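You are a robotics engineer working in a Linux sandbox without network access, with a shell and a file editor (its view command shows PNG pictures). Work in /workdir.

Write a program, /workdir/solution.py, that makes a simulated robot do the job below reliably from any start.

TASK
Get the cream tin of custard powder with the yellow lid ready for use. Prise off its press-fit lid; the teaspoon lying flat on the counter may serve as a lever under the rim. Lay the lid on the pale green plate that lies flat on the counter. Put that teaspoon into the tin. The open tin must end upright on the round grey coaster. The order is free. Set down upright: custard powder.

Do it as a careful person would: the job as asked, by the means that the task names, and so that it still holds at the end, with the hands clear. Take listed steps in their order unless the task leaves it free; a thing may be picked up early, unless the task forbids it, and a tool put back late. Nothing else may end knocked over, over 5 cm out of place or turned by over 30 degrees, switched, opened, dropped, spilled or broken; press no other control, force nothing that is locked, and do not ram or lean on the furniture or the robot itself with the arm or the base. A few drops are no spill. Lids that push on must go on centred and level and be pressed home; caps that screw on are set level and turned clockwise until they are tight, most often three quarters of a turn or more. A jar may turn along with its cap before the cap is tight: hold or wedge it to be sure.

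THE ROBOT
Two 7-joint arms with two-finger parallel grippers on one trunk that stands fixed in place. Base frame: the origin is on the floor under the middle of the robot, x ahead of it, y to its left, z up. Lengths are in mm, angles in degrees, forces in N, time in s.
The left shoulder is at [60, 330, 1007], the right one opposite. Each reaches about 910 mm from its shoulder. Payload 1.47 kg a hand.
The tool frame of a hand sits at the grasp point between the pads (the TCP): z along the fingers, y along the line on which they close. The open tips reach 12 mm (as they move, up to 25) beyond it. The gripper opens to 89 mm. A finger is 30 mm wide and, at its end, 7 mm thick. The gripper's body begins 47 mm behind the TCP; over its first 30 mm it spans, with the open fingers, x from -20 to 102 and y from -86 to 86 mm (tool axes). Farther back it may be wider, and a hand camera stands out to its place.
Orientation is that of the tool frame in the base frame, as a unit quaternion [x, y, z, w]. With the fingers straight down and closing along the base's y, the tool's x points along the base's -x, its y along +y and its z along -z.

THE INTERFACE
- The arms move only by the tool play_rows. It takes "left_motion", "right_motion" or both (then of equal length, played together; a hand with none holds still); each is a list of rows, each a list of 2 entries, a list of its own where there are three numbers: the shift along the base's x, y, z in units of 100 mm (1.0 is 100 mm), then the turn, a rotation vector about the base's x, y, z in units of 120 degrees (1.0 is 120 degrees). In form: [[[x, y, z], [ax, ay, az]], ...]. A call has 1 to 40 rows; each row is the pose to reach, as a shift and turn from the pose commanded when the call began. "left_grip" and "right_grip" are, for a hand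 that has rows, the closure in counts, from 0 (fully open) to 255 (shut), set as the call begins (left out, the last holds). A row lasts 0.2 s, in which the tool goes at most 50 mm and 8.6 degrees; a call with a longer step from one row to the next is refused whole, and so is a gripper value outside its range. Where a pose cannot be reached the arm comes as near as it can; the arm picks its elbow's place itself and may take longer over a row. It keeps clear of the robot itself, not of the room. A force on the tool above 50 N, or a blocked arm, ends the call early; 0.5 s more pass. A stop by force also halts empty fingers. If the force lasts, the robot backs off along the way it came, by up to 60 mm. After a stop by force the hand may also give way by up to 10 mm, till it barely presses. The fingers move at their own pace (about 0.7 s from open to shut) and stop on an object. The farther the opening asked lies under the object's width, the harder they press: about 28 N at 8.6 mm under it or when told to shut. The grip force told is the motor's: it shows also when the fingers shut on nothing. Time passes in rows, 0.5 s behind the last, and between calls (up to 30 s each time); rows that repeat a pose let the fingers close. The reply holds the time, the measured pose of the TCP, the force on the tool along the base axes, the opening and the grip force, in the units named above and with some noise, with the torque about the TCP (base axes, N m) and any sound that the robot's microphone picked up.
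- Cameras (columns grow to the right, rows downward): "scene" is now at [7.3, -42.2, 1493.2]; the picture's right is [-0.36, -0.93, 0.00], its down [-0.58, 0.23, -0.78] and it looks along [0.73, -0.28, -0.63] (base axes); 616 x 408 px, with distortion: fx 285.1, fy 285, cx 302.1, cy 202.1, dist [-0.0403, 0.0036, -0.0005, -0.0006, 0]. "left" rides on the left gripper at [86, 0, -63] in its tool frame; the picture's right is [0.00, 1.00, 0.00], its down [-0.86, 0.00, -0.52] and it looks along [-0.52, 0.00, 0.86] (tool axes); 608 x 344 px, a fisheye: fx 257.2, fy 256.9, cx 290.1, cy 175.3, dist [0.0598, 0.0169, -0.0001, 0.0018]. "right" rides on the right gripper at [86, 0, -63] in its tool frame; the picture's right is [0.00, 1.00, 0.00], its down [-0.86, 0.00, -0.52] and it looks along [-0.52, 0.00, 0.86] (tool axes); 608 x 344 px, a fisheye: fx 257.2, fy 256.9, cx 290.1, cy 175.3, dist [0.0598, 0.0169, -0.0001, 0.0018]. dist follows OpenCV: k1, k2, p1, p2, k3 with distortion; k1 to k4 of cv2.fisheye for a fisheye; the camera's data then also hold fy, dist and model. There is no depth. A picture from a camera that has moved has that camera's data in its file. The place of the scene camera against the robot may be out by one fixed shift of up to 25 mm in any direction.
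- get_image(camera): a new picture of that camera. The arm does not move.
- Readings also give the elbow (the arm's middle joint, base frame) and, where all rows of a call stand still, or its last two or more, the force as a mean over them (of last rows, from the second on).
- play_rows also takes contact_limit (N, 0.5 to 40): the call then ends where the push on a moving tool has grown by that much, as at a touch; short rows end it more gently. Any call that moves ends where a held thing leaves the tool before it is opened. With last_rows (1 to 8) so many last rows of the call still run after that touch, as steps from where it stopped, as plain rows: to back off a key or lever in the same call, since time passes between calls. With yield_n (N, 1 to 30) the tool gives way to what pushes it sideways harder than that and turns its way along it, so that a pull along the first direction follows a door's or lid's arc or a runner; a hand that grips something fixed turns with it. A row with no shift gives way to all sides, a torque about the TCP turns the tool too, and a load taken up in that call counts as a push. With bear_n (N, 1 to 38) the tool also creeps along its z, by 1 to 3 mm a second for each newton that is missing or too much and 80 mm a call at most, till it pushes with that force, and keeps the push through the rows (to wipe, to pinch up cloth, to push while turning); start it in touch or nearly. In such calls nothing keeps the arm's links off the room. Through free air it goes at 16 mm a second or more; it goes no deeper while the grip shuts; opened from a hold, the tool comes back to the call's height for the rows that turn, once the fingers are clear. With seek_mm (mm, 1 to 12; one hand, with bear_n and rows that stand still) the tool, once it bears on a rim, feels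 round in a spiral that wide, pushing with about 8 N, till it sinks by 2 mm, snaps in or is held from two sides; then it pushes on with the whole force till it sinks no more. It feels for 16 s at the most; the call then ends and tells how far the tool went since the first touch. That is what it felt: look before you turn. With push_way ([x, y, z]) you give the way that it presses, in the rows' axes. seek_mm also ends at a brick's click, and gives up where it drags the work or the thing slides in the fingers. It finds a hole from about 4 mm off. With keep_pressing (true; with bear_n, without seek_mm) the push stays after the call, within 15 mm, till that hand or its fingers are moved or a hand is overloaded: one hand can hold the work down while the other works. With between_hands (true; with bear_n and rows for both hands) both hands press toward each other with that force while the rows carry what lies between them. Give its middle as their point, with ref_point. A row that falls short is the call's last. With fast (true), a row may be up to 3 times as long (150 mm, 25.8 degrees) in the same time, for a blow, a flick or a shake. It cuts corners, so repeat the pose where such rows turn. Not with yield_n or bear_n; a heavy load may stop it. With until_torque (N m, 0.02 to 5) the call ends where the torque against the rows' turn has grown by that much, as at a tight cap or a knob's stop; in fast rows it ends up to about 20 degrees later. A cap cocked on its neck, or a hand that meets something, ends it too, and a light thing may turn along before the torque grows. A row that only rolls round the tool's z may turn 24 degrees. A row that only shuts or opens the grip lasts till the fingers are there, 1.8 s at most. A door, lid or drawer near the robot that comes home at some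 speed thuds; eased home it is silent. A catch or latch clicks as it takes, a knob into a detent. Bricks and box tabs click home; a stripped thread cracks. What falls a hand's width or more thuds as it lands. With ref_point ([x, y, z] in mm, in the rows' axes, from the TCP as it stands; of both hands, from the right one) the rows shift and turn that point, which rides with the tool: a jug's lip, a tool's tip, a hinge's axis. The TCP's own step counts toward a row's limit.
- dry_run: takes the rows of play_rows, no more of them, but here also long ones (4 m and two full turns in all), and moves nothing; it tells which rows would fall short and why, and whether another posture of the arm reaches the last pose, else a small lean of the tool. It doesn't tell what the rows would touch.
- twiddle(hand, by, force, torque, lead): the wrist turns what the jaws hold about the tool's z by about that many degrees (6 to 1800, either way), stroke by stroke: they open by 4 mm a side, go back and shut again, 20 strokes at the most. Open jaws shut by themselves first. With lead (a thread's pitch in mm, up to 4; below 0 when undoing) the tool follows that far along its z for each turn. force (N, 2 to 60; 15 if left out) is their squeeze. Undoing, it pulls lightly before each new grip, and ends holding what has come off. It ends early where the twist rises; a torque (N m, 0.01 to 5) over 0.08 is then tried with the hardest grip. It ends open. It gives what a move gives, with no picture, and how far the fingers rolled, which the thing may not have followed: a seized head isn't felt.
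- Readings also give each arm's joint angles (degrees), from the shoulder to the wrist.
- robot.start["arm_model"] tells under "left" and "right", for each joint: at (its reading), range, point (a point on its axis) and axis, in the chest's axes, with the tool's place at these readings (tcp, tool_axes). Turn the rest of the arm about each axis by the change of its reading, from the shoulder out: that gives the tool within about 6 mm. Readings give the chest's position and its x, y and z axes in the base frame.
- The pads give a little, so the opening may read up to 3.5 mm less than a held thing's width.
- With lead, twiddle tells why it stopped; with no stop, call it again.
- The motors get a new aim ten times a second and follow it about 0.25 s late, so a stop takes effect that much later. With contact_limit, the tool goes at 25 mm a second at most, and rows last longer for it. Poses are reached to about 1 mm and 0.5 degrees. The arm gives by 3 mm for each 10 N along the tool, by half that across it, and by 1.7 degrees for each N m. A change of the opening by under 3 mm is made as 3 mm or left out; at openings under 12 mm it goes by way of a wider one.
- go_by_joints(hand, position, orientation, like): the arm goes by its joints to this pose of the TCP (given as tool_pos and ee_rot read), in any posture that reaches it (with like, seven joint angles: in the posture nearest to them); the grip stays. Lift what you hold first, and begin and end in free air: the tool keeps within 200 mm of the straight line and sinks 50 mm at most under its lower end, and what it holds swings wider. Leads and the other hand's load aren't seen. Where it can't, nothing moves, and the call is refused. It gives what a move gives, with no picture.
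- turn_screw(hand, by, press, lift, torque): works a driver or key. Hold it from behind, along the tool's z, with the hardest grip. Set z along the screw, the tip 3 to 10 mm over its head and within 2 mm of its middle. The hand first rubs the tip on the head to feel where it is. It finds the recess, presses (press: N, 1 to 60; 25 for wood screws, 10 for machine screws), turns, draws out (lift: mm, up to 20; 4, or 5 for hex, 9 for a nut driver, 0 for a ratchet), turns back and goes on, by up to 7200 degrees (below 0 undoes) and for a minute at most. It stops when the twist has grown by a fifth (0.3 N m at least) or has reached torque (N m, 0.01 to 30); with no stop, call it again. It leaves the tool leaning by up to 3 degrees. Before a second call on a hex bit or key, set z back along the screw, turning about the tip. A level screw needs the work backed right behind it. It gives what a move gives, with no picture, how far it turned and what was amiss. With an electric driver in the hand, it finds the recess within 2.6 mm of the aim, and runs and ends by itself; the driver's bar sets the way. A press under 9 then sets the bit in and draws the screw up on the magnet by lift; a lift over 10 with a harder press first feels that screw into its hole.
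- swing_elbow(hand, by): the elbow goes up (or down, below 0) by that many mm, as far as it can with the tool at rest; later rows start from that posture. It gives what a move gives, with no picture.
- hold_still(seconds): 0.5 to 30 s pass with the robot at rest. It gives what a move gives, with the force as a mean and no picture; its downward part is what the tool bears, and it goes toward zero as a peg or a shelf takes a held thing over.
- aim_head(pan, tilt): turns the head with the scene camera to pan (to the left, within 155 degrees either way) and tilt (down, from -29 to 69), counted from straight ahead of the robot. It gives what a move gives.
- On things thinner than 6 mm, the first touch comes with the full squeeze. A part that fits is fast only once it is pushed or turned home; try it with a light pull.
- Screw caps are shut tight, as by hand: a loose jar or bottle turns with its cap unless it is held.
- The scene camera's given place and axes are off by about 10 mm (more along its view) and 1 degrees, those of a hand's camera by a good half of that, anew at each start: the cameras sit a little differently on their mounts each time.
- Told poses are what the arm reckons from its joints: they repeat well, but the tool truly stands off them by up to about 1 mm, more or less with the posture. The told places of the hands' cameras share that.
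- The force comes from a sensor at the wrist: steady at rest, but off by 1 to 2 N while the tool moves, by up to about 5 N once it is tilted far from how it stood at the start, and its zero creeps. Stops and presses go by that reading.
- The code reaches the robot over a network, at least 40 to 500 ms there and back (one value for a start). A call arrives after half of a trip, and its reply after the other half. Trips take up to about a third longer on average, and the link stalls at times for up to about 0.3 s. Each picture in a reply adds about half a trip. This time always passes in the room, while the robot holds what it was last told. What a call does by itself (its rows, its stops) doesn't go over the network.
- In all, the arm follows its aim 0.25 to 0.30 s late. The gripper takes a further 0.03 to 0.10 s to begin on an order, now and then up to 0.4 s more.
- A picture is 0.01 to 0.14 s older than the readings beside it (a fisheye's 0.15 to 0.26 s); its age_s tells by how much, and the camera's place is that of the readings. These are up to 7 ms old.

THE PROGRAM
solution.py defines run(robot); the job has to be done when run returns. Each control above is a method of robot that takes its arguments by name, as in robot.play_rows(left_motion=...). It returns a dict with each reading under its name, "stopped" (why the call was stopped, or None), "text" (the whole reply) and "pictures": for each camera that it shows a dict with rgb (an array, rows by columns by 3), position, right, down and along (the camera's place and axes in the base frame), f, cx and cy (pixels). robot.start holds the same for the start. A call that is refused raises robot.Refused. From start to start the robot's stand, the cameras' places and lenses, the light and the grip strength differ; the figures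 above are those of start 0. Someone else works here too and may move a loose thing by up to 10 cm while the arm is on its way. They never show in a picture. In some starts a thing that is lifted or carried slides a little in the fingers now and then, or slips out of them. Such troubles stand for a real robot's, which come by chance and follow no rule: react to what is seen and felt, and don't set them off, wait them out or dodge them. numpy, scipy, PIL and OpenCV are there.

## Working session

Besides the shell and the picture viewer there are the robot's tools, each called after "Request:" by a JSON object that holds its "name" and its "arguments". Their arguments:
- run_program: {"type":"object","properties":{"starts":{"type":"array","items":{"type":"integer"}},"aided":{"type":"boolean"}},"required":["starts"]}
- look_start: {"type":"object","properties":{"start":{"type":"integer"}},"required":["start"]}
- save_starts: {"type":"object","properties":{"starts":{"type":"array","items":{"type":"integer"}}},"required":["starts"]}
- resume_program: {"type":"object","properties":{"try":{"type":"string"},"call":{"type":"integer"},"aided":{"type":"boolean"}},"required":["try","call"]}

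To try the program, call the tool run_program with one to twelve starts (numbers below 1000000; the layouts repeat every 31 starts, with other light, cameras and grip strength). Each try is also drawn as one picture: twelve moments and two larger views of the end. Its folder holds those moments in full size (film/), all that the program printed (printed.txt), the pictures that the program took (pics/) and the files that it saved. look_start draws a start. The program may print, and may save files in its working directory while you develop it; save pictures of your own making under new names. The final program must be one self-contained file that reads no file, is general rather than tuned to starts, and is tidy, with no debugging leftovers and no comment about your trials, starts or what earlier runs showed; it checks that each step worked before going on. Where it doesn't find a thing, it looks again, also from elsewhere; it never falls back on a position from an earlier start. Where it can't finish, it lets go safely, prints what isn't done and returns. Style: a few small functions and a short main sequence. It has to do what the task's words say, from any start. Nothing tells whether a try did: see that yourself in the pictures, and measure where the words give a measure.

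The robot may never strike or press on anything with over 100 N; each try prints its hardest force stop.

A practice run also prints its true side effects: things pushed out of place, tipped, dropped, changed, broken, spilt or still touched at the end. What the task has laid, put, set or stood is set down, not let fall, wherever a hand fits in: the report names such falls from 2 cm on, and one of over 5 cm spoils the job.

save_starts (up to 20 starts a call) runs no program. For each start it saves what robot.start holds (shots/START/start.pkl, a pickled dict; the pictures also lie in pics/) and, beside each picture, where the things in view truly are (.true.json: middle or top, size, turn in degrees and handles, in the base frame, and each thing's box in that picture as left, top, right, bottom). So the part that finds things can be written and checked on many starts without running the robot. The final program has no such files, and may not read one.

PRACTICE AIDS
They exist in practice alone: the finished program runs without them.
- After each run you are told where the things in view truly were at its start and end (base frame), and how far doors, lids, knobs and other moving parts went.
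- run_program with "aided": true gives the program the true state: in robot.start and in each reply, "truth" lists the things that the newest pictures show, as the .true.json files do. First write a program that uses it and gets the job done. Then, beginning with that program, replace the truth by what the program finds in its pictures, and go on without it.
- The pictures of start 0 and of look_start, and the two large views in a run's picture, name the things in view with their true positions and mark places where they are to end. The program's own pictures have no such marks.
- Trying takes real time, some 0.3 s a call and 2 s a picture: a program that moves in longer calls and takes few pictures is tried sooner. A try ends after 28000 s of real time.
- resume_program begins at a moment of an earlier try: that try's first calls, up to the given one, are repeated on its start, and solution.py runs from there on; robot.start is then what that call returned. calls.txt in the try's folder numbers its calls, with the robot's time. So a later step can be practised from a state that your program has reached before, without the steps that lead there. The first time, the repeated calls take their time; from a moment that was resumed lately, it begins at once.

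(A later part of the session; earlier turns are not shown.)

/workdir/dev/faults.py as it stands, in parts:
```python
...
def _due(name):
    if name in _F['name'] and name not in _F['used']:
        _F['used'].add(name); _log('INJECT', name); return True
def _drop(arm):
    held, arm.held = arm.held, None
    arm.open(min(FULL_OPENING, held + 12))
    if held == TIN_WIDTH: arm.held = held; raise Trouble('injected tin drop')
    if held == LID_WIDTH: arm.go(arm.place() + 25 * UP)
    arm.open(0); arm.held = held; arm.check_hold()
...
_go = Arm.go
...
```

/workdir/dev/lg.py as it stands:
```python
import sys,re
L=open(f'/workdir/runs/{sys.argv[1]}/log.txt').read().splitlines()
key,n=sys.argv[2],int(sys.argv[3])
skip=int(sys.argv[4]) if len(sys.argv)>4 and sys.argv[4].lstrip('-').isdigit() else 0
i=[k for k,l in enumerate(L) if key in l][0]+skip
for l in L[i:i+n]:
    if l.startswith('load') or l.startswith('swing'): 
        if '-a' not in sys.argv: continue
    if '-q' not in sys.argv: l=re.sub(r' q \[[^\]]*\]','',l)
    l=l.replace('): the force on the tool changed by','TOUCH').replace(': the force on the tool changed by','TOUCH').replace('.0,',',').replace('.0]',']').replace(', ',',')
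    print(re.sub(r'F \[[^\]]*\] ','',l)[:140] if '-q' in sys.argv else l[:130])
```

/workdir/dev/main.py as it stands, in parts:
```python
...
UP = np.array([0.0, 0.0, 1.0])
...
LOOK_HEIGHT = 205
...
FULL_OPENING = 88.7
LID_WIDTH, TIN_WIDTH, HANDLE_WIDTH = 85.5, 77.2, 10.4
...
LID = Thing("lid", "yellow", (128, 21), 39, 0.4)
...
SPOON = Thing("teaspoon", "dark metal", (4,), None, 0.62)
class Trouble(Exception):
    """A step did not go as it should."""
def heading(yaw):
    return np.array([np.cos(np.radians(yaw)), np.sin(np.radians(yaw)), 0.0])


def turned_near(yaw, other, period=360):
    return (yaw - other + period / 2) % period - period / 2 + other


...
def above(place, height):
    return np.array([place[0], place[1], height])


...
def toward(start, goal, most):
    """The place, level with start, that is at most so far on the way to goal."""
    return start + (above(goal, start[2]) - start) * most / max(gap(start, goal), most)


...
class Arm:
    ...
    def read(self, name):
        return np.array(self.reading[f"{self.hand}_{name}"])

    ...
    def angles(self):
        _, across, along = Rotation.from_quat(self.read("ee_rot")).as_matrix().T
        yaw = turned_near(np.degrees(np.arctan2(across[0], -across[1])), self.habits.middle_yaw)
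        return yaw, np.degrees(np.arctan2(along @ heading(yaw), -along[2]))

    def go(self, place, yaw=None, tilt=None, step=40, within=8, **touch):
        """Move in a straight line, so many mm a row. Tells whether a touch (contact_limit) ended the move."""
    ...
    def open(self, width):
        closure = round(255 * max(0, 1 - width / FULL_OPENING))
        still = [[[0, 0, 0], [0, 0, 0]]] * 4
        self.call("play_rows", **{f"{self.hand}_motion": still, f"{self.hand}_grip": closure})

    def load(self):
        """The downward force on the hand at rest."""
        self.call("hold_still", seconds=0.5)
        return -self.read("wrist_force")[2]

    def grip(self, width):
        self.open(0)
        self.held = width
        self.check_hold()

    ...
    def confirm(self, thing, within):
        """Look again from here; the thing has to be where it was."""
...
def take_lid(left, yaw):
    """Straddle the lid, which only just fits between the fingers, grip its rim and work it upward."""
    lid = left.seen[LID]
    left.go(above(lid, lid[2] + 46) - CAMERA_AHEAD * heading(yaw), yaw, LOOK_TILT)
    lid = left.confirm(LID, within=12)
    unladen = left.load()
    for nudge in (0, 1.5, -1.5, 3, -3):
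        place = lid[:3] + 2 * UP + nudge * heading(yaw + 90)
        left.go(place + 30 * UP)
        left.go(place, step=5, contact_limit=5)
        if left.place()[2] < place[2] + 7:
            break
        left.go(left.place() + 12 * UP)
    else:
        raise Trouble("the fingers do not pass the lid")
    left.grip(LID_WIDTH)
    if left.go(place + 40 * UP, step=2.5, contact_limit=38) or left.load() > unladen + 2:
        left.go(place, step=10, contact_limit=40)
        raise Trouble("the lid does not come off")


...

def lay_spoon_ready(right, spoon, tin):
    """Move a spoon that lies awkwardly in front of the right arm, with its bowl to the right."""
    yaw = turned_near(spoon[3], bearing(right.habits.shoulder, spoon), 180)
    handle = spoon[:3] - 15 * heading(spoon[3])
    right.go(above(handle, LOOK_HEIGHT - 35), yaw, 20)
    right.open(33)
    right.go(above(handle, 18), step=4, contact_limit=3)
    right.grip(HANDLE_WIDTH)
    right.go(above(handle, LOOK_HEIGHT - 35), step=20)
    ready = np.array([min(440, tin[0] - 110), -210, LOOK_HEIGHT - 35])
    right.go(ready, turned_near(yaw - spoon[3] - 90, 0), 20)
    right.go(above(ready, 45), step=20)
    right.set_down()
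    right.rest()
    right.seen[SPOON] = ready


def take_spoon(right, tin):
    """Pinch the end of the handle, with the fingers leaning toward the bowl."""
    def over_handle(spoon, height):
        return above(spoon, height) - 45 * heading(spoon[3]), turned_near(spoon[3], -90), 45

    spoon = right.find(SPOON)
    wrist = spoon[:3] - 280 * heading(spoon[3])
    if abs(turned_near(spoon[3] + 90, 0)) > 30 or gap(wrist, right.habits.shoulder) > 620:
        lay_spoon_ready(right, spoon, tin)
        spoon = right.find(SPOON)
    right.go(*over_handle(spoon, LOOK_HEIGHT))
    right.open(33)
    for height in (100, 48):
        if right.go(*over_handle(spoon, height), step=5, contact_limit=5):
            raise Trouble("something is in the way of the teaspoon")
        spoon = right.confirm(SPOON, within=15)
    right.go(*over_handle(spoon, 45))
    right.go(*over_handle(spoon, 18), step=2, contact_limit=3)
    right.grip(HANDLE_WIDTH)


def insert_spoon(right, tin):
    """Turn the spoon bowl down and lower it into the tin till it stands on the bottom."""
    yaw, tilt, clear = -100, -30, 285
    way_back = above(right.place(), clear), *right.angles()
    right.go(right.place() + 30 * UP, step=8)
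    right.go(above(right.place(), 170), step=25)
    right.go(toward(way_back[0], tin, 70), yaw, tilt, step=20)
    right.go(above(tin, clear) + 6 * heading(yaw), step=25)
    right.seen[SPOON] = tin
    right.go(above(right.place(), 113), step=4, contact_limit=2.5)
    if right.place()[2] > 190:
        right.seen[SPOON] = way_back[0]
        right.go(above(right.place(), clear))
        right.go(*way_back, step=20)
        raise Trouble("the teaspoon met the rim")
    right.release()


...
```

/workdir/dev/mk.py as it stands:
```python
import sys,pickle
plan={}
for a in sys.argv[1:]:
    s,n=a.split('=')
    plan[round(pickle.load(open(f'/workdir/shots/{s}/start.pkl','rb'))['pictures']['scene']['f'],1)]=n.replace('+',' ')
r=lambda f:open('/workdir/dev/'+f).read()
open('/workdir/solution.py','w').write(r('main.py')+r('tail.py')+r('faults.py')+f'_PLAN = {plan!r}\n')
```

Request:
{"name": "run_program", "arguments": {"starts": [0,1,2,3,4,5], "aided": true}}

```text
start 0: the program ran to its end; ended at 449 s after 272 calls; force stops 0; side effects: none; picture: runs/017_start0/film.png
truly, at the start (base frame, mm): custard powder tin middle [500.0, -100.0, 978.0], turned -90.0 degrees; lid middle [500.0, -100.0, 1035.0], turned -90.0 degrees; side plate middle [500.0, 100.0, 924.0], turned -90.0 degrees; slate coaster middle [530.0, -400.0, 918.0], turned -90.0 degrees; teaspoon middle [450.0, -240.0, 918.0], turned -90.0 degrees; dessert spoon middle [648.0, 166.0, 1008.0], turned 92.0 degrees; dessert spoon middle [663.0, 166.0, 1008.0], turned 93.0 degrees; dessert spoon middle [677.0, 166.0, 1008.0], turned 93.0 degrees; small steel bowl middle [722.0, 42.0, 1039.0], turned -67.0 degrees; dessert spoon middle [691.0, 166.0, 1008.0], turned 94.0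 degrees; red beaker middle [686.0, 49.0, 968.0], turned -92.0 degrees; red box lid middle [705.0, -60.0, 991.0], turned -90.0 degrees; long red box lid middle [710.0, -84.0, 1005.0], turned -90.0 degrees
truly, at the end (base frame, mm): custard powder tin middle [530.0, -400.0, 984.0], turned -116.0 degrees; lid middle [498.0, 100.0, 929.0], turned -92.0 degrees; side plate middle [500.0, 100.0, 924.0], turned -90.0 degrees; slate coaster middle [530.0, -400.0, 918.0], turned -90.0 degrees; teaspoon middle [531.0, -390.0, 988.0], turned -100.0 degrees; dessert spoon middle [648.0, 166.0, 1008.0], turned 92.0 degrees; dessert spoon middle [663.0, 166.0, 1008.0], turned 93.0 degrees; dessert spoon middle [677.0, 166.0, 1008.0], turned 93.0 degrees; dessert spoon middle [691.0, 166.0, 1008.0], turned 94.0 degrees; blender lid middle [760.0, -305.0, 1159.0], turned -98.0 degrees; red beaker middle [686.0, 49.0, 968.0], turned -92.0 degrees; small steel bowl middle [722.0, 42.0, 1039.0], turned -67.0 degrees; blender jug middle [756.0, -332.0, 1030.0], turned -98.0 degrees; blender beater middle [760.0, -305.0, 951.0], turned to 0.0 degrees (shut 0.0, open 360.0); frosted food box middle [710.0, -128.0, 1005.0], turned -90.0 degrees; red box lid middle [705.0, -60.0, 991.0], turned -90.0 degrees
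truly, parts that move: blender beater turns from 0 (shut) to 360 (open) degrees: 0 at the start, 0 to 0 on the way, 0 at the end
FAULT lid_drop100 tin_drop200 spoon170
lid_off_tin: the left hand does not hold what it should
tin_on_coaster: injected tin drop
spoon_in_tin: the right hand does not hold what it should
Done.

start 1: the program ran to its end; ended at 280 s after 193 calls; force stops 0; side effects: none; picture: runs/017_start1/film.png
truly, at the start (base frame, mm): custard powder tin middle [550.0, -100.0, 978.0], turned -90.0 degrees; lid middle [550.0, -100.0, 1035.0], turned -90.0 degrees; side plate middle [550.0, 100.0, 924.0], turned -90.0 degrees; slate coaster middle [580.0, -400.0, 918.0], turned -90.0 degrees; teaspoon middle [500.0, -240.0, 918.0], turned -90.0 degrees; dessert spoon middle [698.0, 166.0, 1008.0], turned 92.0 degrees; dessert spoon middle [713.0, 166.0, 1008.0], turned 93.0 degrees; dessert spoon middle [727.0, 166.0, 1008.0], turned 93.0 degrees; small steel bowl middle [772.0, 42.0, 1039.0], turned -67.0 degrees; dessert spoon middle [741.0, 166.0, 1008.0], turned 94.0 degrees; red beaker middle [736.0, 49.0, 968.0], turned -92.0 degrees; red box lid middle [755.0, -60.0, 991.0], turned -90.0 degrees; long red box lid middle [760.0, -84.0, 1005.0], turned -90.0 degrees; frosted food box middle [760.0, -128.0, 1005.0], turned -90.0 degrees; cream plate middle [839.0, 52.0, 1036.0], turned -90.0 degrees; white dish rack middle [800.0, 0.0, 978.0], turned -90.0 degrees
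truly, at the end (base frame, mm): custard powder tin middle [581.0, -404.0, 984.0], turned -119.0 degrees; lid middle [551.0, 100.0, 929.0], turned -90.0 degrees; side plate middle [550.0, 100.0, 924.0], turned -90.0 degrees; slate coaster middle [580.0, -400.0, 918.0], turned -90.0 degrees; teaspoon middle [581.0, -393.0, 989.0], turned -85.0 degrees; dessert spoon middle [698.0, 166.0, 1008.0], turned 92.0 degrees; dessert spoon middle [713.0, 166.0, 1008.0], turned 93.0 degrees; dessert spoon middle [727.0, 166.0, 1008.0], turned 93.0 degrees; dessert spoon middle [741.0, 166.0, 1008.0], turned 94.0 degrees; red beaker middle [736.0, 49.0, 968.0], turned -92.0 degrees; blender lid middle [810.0, -305.0, 1159.0], turned -98.0 degrees; small steel bowl middle [772.0, 42.0, 1039.0], turned -67.0 degrees; blender jug middle [806.0, -332.0, 1030.0], turned -98.0 degrees
truly, parts that move: blender beater turns from 0 (shut) to 360 (open) degrees: 0 at the start, 0 to 0 on the way, 0 at the end
FAULT plate_off coaster40 spoon_over
spoon_in_tin: the right hand does not hold what it should
Done.

start 2: the program ran to its end; ended at 491 s after 281 calls; force stops 0; side effects: none; picture: runs/017_start2/film.png
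truly, at the start (base frame, mm): custard powder tin middle [500.0, -50.0, 978.0], turned -90.0 degrees; lid middle [500.0, -50.0, 1035.0], turned -90.0 degrees; side plate middle [500.0, 150.0, 924.0], turned -90.0 degrees; slate coaster middle [530.0, -350.0, 918.0], turned -90.0 degrees; teaspoon middle [450.0, -190.0, 918.0], turned -90.0 degrees; blender lid middle [760.0, -255.0, 1159.0], turned -98.0 degrees; dessert spoon middle [648.0, 216.0, 1008.0], turned 92.0 degrees
truly, at the end (base frame, mm): custard powder tin middle [532.0, -350.0, 984.0], turned -124.0 degrees; lid middle [501.0, 151.0, 929.0], turned -88.0 degrees; side plate middle [500.0, 150.0, 924.0], turned -90.0 degrees; slate coaster middle [530.0, -350.0, 918.0], turned -90.0 degrees; teaspoon middle [533.0, -344.0, 986.0], turned -99.0 degrees; dessert spoon middle [648.0, 216.0, 1008.0], turned 92.0 degrees; dessert spoon middle [663.0, 216.0, 1008.0], turned 93.0 degrees; dessert spoon middle [677.0, 216.0, 1008.0], turned 93.0 degrees; dessert spoon middle [691.0, 216.0, 1008.0], turned 94.0 degrees; red beaker middle [686.0, 99.0, 968.0], turned -92.0 degrees; small steel bowl middle [722.0, 92.0, 1039.0], turned -67.0 degrees; blender lid middle [760.0, -255.0, 1159.0], turned -98.0 degrees; blender jug middle [756.0, -282.0, 1030.0], turned -98.0 degrees; red box lid middle [705.0, -10.0, 991.0], turned -90.0 degrees; long red box lid middle [710.0, -34.0, 1005.0], turned -90.0 degrees; cream plate middle [789.0, 102.0, 1036.0], turned -90.0 degrees
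truly, parts that move: blender beater turns from 0 (shut) to 360 (open) degrees: 0 at the start, 0 to 0 on the way, 0 at the end
FAULT lid_on_tin tin_drop50 spoon285
lid_off_tin: the left hand does not hold what it should
tin_on_coaster: injected tin drop
tin_on_coaster: it found no way there; nothing moved
spoon_in_tin: the right hand does not hold what it should
Done.

start 3: the program ran to its end; ended at 687 s after 494 calls; force stops 0; side effects: cocoa tin/cap was dropped, not set down; picture: runs/017_start3/film.png
truly, at the start (base frame, mm): custard powder tin middle [500.0, -100.0, 978.0], turned -90.0 degrees; lid middle [500.0, -100.0, 1035.0], turned -90.0 degrees; side plate middle [500.0, 100.0, 924.0], turned -90.0 degrees; slate coaster middle [530.0, -400.0, 918.0], turned -90.0 degrees; teaspoon middle [450.0, -240.0, 918.0], turned -90.0 degrees; dessert spoon middle [648.0, 166.0, 1008.0], turned 92.0 degrees; dessert spoon middle [663.0, 166.0, 1008.0], turned 93.0 degrees; small steel bowl middle [722.0, 42.0, 1039.0], turned -67.0 degrees; dessert spoon middle [677.0, 166.0, 1008.0], turned 93.0 degrees; dessert spoon middle [691.0, 166.0, 1008.0], turned 94.0 degrees; red beaker middle [686.0, 49.0, 968.0], turned -92.0 degrees; red box lid middle [705.0, -60.0, 991.0], turned -90.0 degrees; long red box lid middle [710.0, -84.0, 1005.0], turned -90.0 degrees; frosted food box middle [710.0, -128.0, 1005.0], turned -90.0 degrees; cream plate middle [789.0, 52.0, 1036.0], turned -90.0 degrees; white dish rack middle [750.0, 0.0, 978.0], turned -90.0 degrees
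truly, at the end (base frame, mm): custard powder tin middle [531.0, -399.0, 984.0], turned -125.0 degrees; lid middle [473.0, 88.0, 933.0], turned 107.0 degrees; side plate middle [499.0, 100.0, 924.0], turned -90.0 degrees; slate coaster middle [530.0, -400.0, 918.0], turned -90.0 degrees; teaspoon middle [534.0, -387.0, 989.0], turned -101.0 degrees; dessert spoon middle [648.0, 166.0, 1008.0], turned 92.0 degrees; dessert spoon middle [663.0, 166.0, 1008.0], turned 93.0 degrees; dessert spoon middle [677.0, 166.0, 1008.0], turned 93.0 degrees; dessert spoon middle [691.0, 166.0, 1008.0], turned 94.0 degrees; red beaker middle [686.0, 49.0, 968.0], turned -92.0 degrees; blender lid middle [760.0, -305.0, 1159.0], turned -98.0 degrees; small steel bowl middle [722.0, 42.0, 1039.0], turned -67.0 degrees; blender jug middle [756.0, -332.0, 1030.0], turned -98.0 degrees; blender beater middle [760.0, -305.0, 951.0], turned to 0.0 degrees (shut 0.0, open 360.0); frosted food box middle [710.0, -128.0, 1005.0], turned -90.0 degrees; red box lid middle [705.0, -60.0, 991.0], turned -90.0 degrees
truly, parts that move: blender beater turns from 0 (shut) to 360 (open) degrees: 0 at the start, 0 to 0 on the way, 0 at the end
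FAULT lid_drop40 coaster90 spoon_half
lid_off_tin: the left hand does not hold what it should
lid_off_tin: it found no way there; nothing moved
tin_on_coaster: the tin has slid down in the fingers
tin_on_coaster: the tin has slid down in the fingers
lid_on_plate: the fingers do not pass the lid
lid_on_plate: the fingers do not pass the lid
lid_on_plate: the fingers do not pass the lid
lid_on_plate: the fingers do not pass the lid
lid_on_plate: the fingers do not pass the lid
lid_on_plate: the fingers do not pass the lid
lid_on_plate: the fingers do not pass the lid
lid_on_plate: the fingers do not pass the lid
spoon_in_tin: the right hand does not hold what it should
Not done: lid on plate

start 4: the program ran to its end; ended at 883 s after 480 calls; force stops 0; side effects: none; picture: runs/017_start4/film.png
truly, at the start (base frame, mm): custard powder tin middle [550.0, -100.0, 978.0], turned -90.0 degrees; lid middle [550.0, -100.0, 1035.0], turned -90.0 degrees; side plate middle [550.0, 100.0, 924.0], turned -90.0 degrees; slate coaster middle [580.0, -400.0, 918.0], turned -90.0 degrees; teaspoon middle [500.0, -240.0, 918.0], turned -90.0 degrees; dishwasher power button middle [352.0, -280.0, 853.0], slid to -0.0 (shut 0.0, open 3.0); dishwasher start button middle [352.0, -320.0, 853.0], slid to -0.0 (shut 0.0, open 3.0)
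truly, at the end (base frame, mm): custard powder tin middle [586.0, -425.0, 984.0], turned -119.0 degrees; lid middle [548.0, 91.0, 929.0], turned -75.0 degrees; side plate middle [546.0, 92.0, 924.0], turned -100.0 degrees; slate coaster middle [584.0, -425.0, 918.0], turned -89.0 degrees; teaspoon middle [585.0, -417.0, 987.0], turned -98.0 degrees; dishwasher start button middle [352.0, -320.0, 853.0], slid to -0.0 (shut 0.0, open 3.0); dishwasher power button middle [352.0, -280.0, 853.0], slid to -0.0 (shut 0.0, open 3.0); dessert spoon middle [698.0, 166.0, 1008.0], turned 92.0 degrees; dessert spoon middle [713.0, 166.0, 1008.0], turned 93.0 degrees; dessert spoon middle [727.0, 166.0, 1008.0], turned 93.0 degrees; dessert spoon middle [741.0, 166.0, 1008.0], turned 94.0 degrees; red beaker middle [736.0, 49.0, 968.0], turned -92.0 degrees; blender lid middle [810.0, -305.0, 1159.0], turned -98.0 degrees; small steel bowl middle [772.0, 42.0, 1039.0], turned -67.0 degrees; blender jug middle [806.0, -332.0, 1030.0], turned -98.0 degrees
truly, parts that move: dishwasher power button slides from 0 (shut) to 3 (open) mm: -0 at the start, -0 to -0 on the way, -0 at the end; dishwasher start button slides from 0 (shut) to 3 (open) mm: -0 at the start, -0 to -0 on the way, -0 at the end; blender beater turns from 0 (shut) to 360 (open) degrees: 0 at the start, 0 to 0 on the way, 0 at the end
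FAULT lid_drop70 tin_drop110 beside
lid_off_tin: the left hand does not hold what it should
tin_on_coaster: injected tin drop
lid_on_plate: the fingers do not pass the lid
lid_on_plate: the fingers do not pass the lid
lid_on_plate: the fingers do not pass the lid
lid_on_plate: the fingers do not pass the lid
lid_on_plate: the fingers do not pass the lid
lid_on_plate: the fingers do not pass the lid
lid_on_plate: the fingers do not pass the lid
Not done: lid on plate

start 5: the program ran to its end; ended at 434 s after 289 calls; force stops 0; side effects: none; picture: runs/017_start5/film.png
truly, at the start (base frame, mm): custard powder tin middle [500.0, -50.0, 978.0], turned -90.0 degrees; lid middle [500.0, -50.0, 1035.0], turned -90.0 degrees; side plate middle [500.0, 150.0, 924.0], turned -90.0 degrees; slate coaster middle [530.0, -350.0, 918.0], turned -90.0 degrees; teaspoon middle [450.0, -190.0, 918.0], turned -90.0 degrees; dessert spoon middle [648.0, 216.0, 1008.0], turned 92.0 degrees; dessert spoon middle [663.0, 216.0, 1008.0], turned 93.0 degrees; dessert spoon middle [677.0, 216.0, 1008.0], turned 93.0 degrees; blender lid middle [760.0, -255.0, 1159.0], turned -98.0 degrees
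truly, at the end (base frame, mm): custard powder tin middle [532.0, -350.0, 984.0], turned -119.0 degrees; lid middle [500.0, 142.0, 929.0], turned -89.0 degrees; side plate middle [500.0, 150.0, 924.0], turned -90.0 degrees; slate coaster middle [530.0, -350.0, 918.0], turned -90.0 degrees; teaspoon middle [579.0, -75.0, 918.0], turned -67.0 degrees; dessert spoon middle [648.0, 216.0, 1008.0], turned 92.0 degrees; dessert spoon middle [663.0, 216.0, 1008.0], turned 93.0 degrees; dessert spoon middle [677.0, 216.0, 1008.0], turned 93.0 degrees; dessert spoon middle [691.0, 216.0, 1008.0], turned 94.0 degrees; red beaker middle [686.0, 99.0, 968.0], turned -92.0 degrees; small steel bowl middle [722.0, 92.0, 1039.0], turned -67.0 degrees; blender lid middle [760.0, -255.0, 1159.0], turned -98.0 degrees; red box lid middle [705.0, -10.0, 991.0], turned -90.0 degrees; blender jug middle [756.0, -282.0, 1030.0], turned -98.0 degrees; long red box lid middle [710.0, -34.0, 1005.0], turned -90.0 degrees; cream plate middle [789.0, 102.0, 1036.0], turned -90.0 degrees
truly, parts that move: blender beater turns from 0 (shut) to 360 (open) degrees: 0 at the start, 0 to 0 on the way, 0 at the end
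FAULT lid_rim spoon285
lid_off_tin: the left hand does not hold what it should
spoon_in_tin: the right hand does not hold what it should
spoon_in_tin: the right hand does not hold what it should
spoon_in_tin: stopped in row 17 (right hand): the arm was blocked (hand on something outside); the commanded pose is now the measured one
spoon_in_tin: stopped in row 17 (right hand): the arm was blocked (hand on something outside); the commanded pose is now the measured one
spoon_in_tin: stopped in row 17 (right hand): the arm was blocked (hand on something outside); the commanded pose is now the measured one
spoon_in_tin: stopped in row 17 (right hand): the arm was blocked (hand on something outside); the commanded pose is now the measured one
spoon_in_tin: stopped in row 17 (right hand): the arm was blocked; the commanded pose is now the measured one
spoon_in_tin: stopped in row 2 (right hand): the arm was blocked (hand on something outside); the commanded pose is now the measured one
tin_on_coaster: stopped in row 2 (right hand): the arm was blocked; the commanded pose is now the measured one
tin_on_coaster: stopped in row 2 (right hand): the arm was blocked; the commanded pose is now the measured one
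tin_on_coaster: stopped in row 2 (right hand): the arm was blocked; the commanded pose is now the measured one
Not done: spoon in tin
```

```bash
cd /workdir && python3 dev/lg.py 017_start5 "INJECT spoon" 26 -q;  echo .... 3; python3 dev/lg.py 017_start3 "has slid" 12 -8;  python3 dev/lg.py 017_start3 "do not pass" 12 -11
```

```text
INJECT spoon285
PRINT spoon_in_tin: the right hand does not hold what it should
SEE 48 r open_tin 0.75 [531.6,-351.4,129,0] err [-0.4,-1.4] -119.0 [921,1047]
SEE 49 r teaspoon 0.79 [519.7,-101.4,4,289.3] err [-3.3,-2.4] -70.0 [915,921]
SEE 50 r teaspoon 0.89 [522,-100.9,4,289.5] err [-1,-1.9] -70.0 [915,921]
go r 302.4 [507.2,-58.5,99.8] [-71,45] op 32.8 q [-80,-51,101,88,5,84,95]  
SEE 51 r teaspoon 0.69 [521.4,-99,4,289.4] err [-1.6,0] -70.0 [915,921]
go r 306.3 [506.5,-56.7,48.4] [-71,45] op 32.8 q [-80,-53,104,92,6,79,98]  
SEE 52 r teaspoon 0.77 [521.1,-99.3,4,289.5] err [-1.9,-0.3] -70.0 [915,921]
go r 310.8 [506.3,-56.8,29.7] [-71,45] op 32.8 q [-80,-54,105,94,8,77,98] TOUCH 
grip r 312.7 [506.3,-56.6,29.9] [-70,45] op 10.0 q [-80,-54,105,94,8,77,98]   [14,-0,50] 0
go r 314.3 [506.2,-57.5,59.8] [-71,45] op 10.0 q [-80,-53,103,91,6,80,96]   [14,-1,50] 0
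go r 316.1 [506.4,-57,169.5] [-70,45] op 10.0 q [-83,-48,99,78,2,93,91]   [14,-1,50] 0
go r 319.1 [512.5,-126.4,284.9] [-100,-30] op 10.0 q [-67,-15,66,90,43,91,101]   [14,-1,50] 75
go r 320.4 [519.4,-216.2,285.5] [-100,-30] op 0.0 q [-68,-11,58,90,39,94,93] : the held thing left the tool; the thud
PRINT spoon_in_tin: the right hand does not hold what it should
SEE 53 r open_tin 0.74 [531.7,-351.3,129,0] err [-0.3,-1.3] -119.0 [921,1047]
SEE 54 r teaspoon 0.63 [579.3,-79.2,4,293.7] err [0.3,-4.2] -67.0 [915,921]
SEE 55 r teaspoon 0.86 [578.7,-75.7,4,293.1] err [-0.3,-0.7] -67.0 [915,921]
go r 338.9 [557.5,-65.7,170.9] [108,20] op 88.5 q [-6,18,32,81,11,82,-85] ): the arm was blocked (hand on som 
PRINT spoon_in_tin: stopped in row 17 (right hand): the arm was blocked (hand on something outside); the commanded pose is now the measured 
release r 342.9 [566.4,-91.1,246.2] [108,20] op 88.8 q [-5,22,31,62,9,96,-82]  
SEE 56 r open_tin 0.75 [531.8,-351.3,129,0] err [-0.2,-1.3] -119.0 [921,1047]
.... 3
SEE 26 r open_tin 0.87 [500.9,-101.5,129,0] err [-0.1,-1.5] -90.0 [915,1041]
SEE 27 r coaster 0.84 [530.2,-399.5,5,0] err [0.2,0.5] -90.0 [915,921]
grip r 150.7 [499.3,-106.2,69.6] [68,90] F [0.6,-0.7,0.4] op 77.0   [-4,0,7] 0
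INJECT coaster90
go r 155.6 [498.9,-106.8,107.5] [68,90] F [0.9,-0.1,-2.1] op 77.0   [-29,1,7] 0
go r 157.3 [499.4,-106.9,94.3] [68,90] F [1,-0.1,0.3] op 77.0 TOUCH   [-29,0,6] 0
PRINT tin_on_coaster: the tin has slid down in the fingers
go r 158.4 [499.4,-106.9,94.3] [68,90] F [0.8,-0.1,0.6] op 77.0 TOUCH   [-29,0,6] 0
release r 161.8 [468,-180.6,94.6] [68,90] F [0.8,0.3,0.5] op 88.9  
SEE 44 r coaster 0.39 [529.7,-399.7,5,0] err [-0.3,0.3] -90.0 [915,921]
SEE 45 l plate 0.59 [499.8,98.2,16,0] err [-0.2,-1.8] -90.0 [915,933]
SEE 46 l lid 0.81 [493.9,78,21,0] err [-1.1,-1] 96.0 [919,944]
SEE 47 l lid 0.60 [490.3,73.6,21,0] err [-4.7,-5.4] 96.0 [919,944]
go l 309.7 [491.3,73.2,43.5] [270,32] F [-0.9,0.2,1.6] op 88.9  the force on the tool changed by a 
go l 313.2 [492.6,73.3,41.6] [270,32] F [-0.6,0.3,1.1] op 88.9  the force on the tool changed by a 
go l 316.8 [489.7,73.2,43.7] [270,31] F [0.1,-0.6,2.4] op 88.9  the force on the tool changed by a 
go l 320.7 [493.1,73.6,30.6] [270,31] F [0.3,0.3,1.4] op 88.9  the force on the tool changed by a 
go l 324.3 [488.3,72.9,43.7] [270,32] F [-0.3,-0.4,2.1] op 88.9  the force on the tool changed by a 
PRINT lid_on_plate: the fingers do not pass the lid
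```

```bash
cd /workdir && python3 dev/lg.py 017_start4 "INJECT tin" 30 | cut -c1-110; python3 dev/lg.py 017_start4 "do not pass" 11 -10;  python3 dev/lg.py 017_start2 "no way" 4 -3 -q -a
```

```text
INJECT tin_drop110
PRINT tin_on_coaster: injected tin drop
go r 229.3 [566.7,-322.8,58.4] [40,90] F [0.4,1.6,-0.7] op 88.7  
release r 233.1 [505.2,-374.3,58.2] [39,90] F [0.5,1.7,-0.9] op 88.7  
SEE 32 r open_tin 0.62 [570.5,-313.1,129,0] err [-0.5,-0.1] -103.0 [915,1041]
SEE 33 r open_tin 0.75 [569.6,-311.9,129,0] err [-1.4,1.1] -103.0 [915,1041]
SEE 34 r coaster 0.06 [569.8,-317.8,5,0] err [-14.2,107.2] -89.0 [915,921]
SEE 35 r coaster 0.69 [588,-426.8,5,0] err [4,-1.8] -89.0 [915,921]
SEE 36 r coaster 0.77 [583.6,-424.5,5,0] err [-0.4,0.5] -89.0 [915,921]
grip r 278.0 [565.7,-315.5,70.3] [40,90] F [-0.1,1,-1.2] op 76.8   [-6,2,6] 0
go r 283.7 [565.9,-315.2,108.1] [40,90] F [0.1,1.3,-3.6] op 76.8   [-5,2,7] 0
SEE 37 l coaster 0.29 [536.9,-478.7,5,0] err [-47.1,-53.7] -89.0 [915,921]
go r 286.6 [566,-316.2,90.5] [40,90] F [0.3,1.1,-3.3] op 76.8   [-6,1,7] 0
go r 288.4 [565.9,-315.1,107.7] [40,90] F [0.2,1.4,-3.3] op 76.8   [-5,2,7] 0
go r 290.2 [571.4,-369.6,108.7] [33,90] F [0.3,1.3,-3.3] op 76.8   [-5,1,7] 0
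SEE 38 l coaster 0.26 [456.8,-485,5,0] err [-127.2,-60] -89.0 [915,921]
go r 292.6 [571.6,-370,104.1] [33,90] F [0.4,1.2,-3.3] op 76.8   [-5,2,6] 0
go r 294.0 [571.5,-369.8,108] [33,90] F [0.2,1.5,-3.3] op 76.8   [-5,1,7] 0
go r 295.7 [578.9,-423.5,108.4] [25,90] F [0.3,1.8,-3.6] op 76.8   [-6,1,6] 0
SEE 39 l coaster 0.33 [583.5,-422.6,5,0] err [-0.5,2.4] -89.0 [915,921]
go r 298.1 [579.1,-423.9,104.3] [25,90] F [0.4,1.4,-3.5] op 76.8   [-6,1,6] 0
go r 299.5 [578.7,-424,108] [25,90] F [0.2,1.6,-3.2] op 76.8   [-5,1,7] 0
go r 300.9 [580,-425.8,108.5] [25,90] F [-0.1,1.3,-3.3] op 76.8   [-6,1,6] 0
SEE 40 l coaster 0.38 [583.9,-423.4,5,0] err [-0.1,1.6] -89.0 [915,921]
go r 305.2 [579.7,-426.6,76.2] [25,90] F [0.3,1.6,-1.2] op 76.8 TOUCH  [-6,1,6] 0
release r 309.4 [506.9,-459.7,76.2] [25,90] F [0.6,1.6,-1] op 88.7  
SEE 45 l plate 0.77 [551.1,98.9,16,0] err [1.1,-1.1] -90.0 [915,933]
SEE 46 l lid 0.86 [526.5,143.5,21,0] err [0.5,-1.5] -88.0 [917,955]
SEE 47 l lid 0.90 [526.5,145.3,21,0] err [0.5,0.3] -88.0 [917,955]
go l 352.7 [526.3,145.8,36.1] [270,31] F [0.4,0.5,0] op 88.7  the force on the tool changed by a 
go l 357.7 [528.5,145.2,35.5] [270,31] F [0.7,0.1,2.3] op 88.7  the force on the tool changed by a 
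go l 362.8 [525.3,145.3,35.1] [270,31] F [-0.1,0.1,-0.1] op 88.7  the force on the tool changed by a 
go l 367.8 [530.3,145.1,35.1] [270,31] F [0.8,-0.2,2.5] op 88.7  the force on the tool changed by a 
go l 372.9 [523.5,145.2,31.7] [270,31] F [0.5,0.3,0.1] op 88.7  the force on the tool changed by a 
PRINT lid_on_plate: the fingers do not pass the lid
go r 215.2 [523.5,-322.1,57.9] [45,90] op 88.8 q [-16,2,-12,149,105,82,-152]  
release r 218.8 [466.4,-378.7,58] [45,90] op 88.8 q [-24,0,-20,151,91,89,-151]  
swing r 228.4 [466.8,-378.2,235.1] [45,90] op 88.8 q [-23,-27,-17,146,87,80,-120]  
PRINT tin_on_coaster: it found no way there; nothing moved
```

```bash
cd /workdir && python3 - <<'E'
s=open('dev/main.py').read()
def rep(a,b,n=1):
    global s
    assert s.count(a)==n,(a,s.count(a))
    s=s.replace(a,b)
rep('''    unladen = left.load()
    for nudge in (0, 1.5, -1.5, 3, -3):
        place = lid[:3] + 2 * UP + nudge * heading(yaw + 90)
        left.go(place + 30 * UP)
        left.go(place, step=5, contact_limit=5)
        if left.place()[2] < place[2] + 7:
            break
        left.go(left.place() + 12 * UP)
    else:
        raise Trouble("the fingers do not pass the lid")
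    left.grip(LID_WIDTH)
''','''    unladen = left.load()
    slack = 7 if lid[2] == LID.heights[0] else 15       # by a loose lid the fingers may come down on the plate
    for nudge in (0, 1.5, -1.5, 3, -3, 5, -5):
        place = lid[:3] + 2 * UP + nudge * heading(yaw + 90)
        left.go(place + 32 * UP)
        left.go(place, step=5, contact_limit=5)
        if left.place()[2] < place[2] + slack:
            with suppress(Trouble):
                left.grip(LID_WIDTH)
                break
            left.open(FULL_OPENING)
        left.go(left.place() + 12 * UP)
    else:
        raise Trouble("the fingers do not pass the lid")
''')
rep('''    right.go(above(handle, LOOK_HEIGHT - 35), yaw, 20)
    right.open(33)
    right.go(above(handle, 18), step=4, contact_limit=3)
    right.grip(HANDLE_WIDTH)
    right.go(above(handle, LOOK_HEIGHT - 35), step=20)
    ready = np.array([min(440, tin[0] - 110), -210, LOOK_HEIGHT - 35])
    right.go(ready, turned_near(yaw - spoon[3] - 90, 0), 20)
    right.go(above(ready, 45), step=20)
''','''    ready = np.array([min(440, tin[0] - 110), -210, 60])
    right.open(33)
    right.go(above(handle, LOOK_HEIGHT), yaw, 20)
    pinch_handle(right, above(handle, 18))
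    right.go(above(handle, ready[2]), step=10)
    right.go(toward(right.place(), ready, 80), step=20)
    right.go(ready, turned_near(yaw - spoon[3] - 90, 0), 20, step=20)
''')
rep('''def lay_spoon_ready(''','''def pinch_handle(right, place):
    """Go down till the fingertips touch the counter, and shut them on the spoon."""
    right.go(place, step=3, contact_limit=3)
    if right.place()[2] > 40:
        raise Trouble("something is in the way of the teaspoon")
    right.grip(HANDLE_WIDTH)


def lay_spoon_ready(''')
rep('''    right.go(*over_handle(spoon, LOOK_HEIGHT))
    right.open(33)
    for height in (100, 48):
        if right.go(*over_handle(spoon, height), step=5, contact_limit=5):
            raise Trouble("something is in the way of the teaspoon")
        spoon = right.confirm(SPOON, within=15)
    right.go(*over_handle(spoon, 45))
    right.go(*over_handle(spoon, 18), step=2, contact_limit=3)
    right.grip(HANDLE_WIDTH)
''','''    right.open(33)
    right.go(*over_handle(spoon, LOOK_HEIGHT))
    for height in (100, 48):
        if right.go(*over_handle(spoon, height), step=5, contact_limit=5):
            raise Trouble("something is in the way of the teaspoon")
        spoon = right.confirm(SPOON, within=15)
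    right.go(*over_handle(spoon, 45))
    pinch_handle(right, over_handle(spoon, 18)[0])
''')
rep('''    yaw, tilt, clear = -100, -30, 285
    way_back = above(right.place(), clear), *right.angles()
    right.go(right.place() + 30 * UP, step=8)
    right.go(above(right.place(), 170), step=25)
    right.go(toward(way_back[0], tin, 70), yaw, tilt, step=20)
    right.go(above(tin, clear) + 6 * heading(yaw), step=25)
''','''    yaw, tilt, clear = -100, -30, 275
    way_back = above(right.place(), clear), *right.angles()
    right.go(right.place() + 30 * UP, step=10)
    right.go(way_back[0] + 50 * heading(yaw), -80, tilt)
    right.go(above(tin, clear) + 6 * heading(yaw), yaw)
''')
open('dev/main.py','w').write(s)
f=open('dev/faults.py').read()
f=f.replace("z > 280","z > 270").replace("if z > 160 and _due('spoon170') or z > 270 and _due('spoon285'): _drop(self)","if z > 270 and _due('spoon285'): _drop(self)\n        for nm, yw in (('turnA', 20), ('turnB', -150), ('turnC', 100)):\n            if 50 < z < 70 and _due(nm):\n                _go(self, (430, -130, 70), yw, 15 if nm != 'turnC' else 45); self.go(self.place() - 25 * UP); _drop(self)")
open('dev/faults.py','w').write(f)
E
python3 dev/mk.py 0=lid_drop40+spoon285 1=lid_drop70+turnA 2=lid_rim+turnB 3=lid_drop40+spoon_half 4=lid_drop70+turnC 5=lid_drop100+spoon285 6=lid_rim+spoon_half 7=lid_drop100+spoon_half && python3 -c "import solution"
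```

```text
(no output)
```

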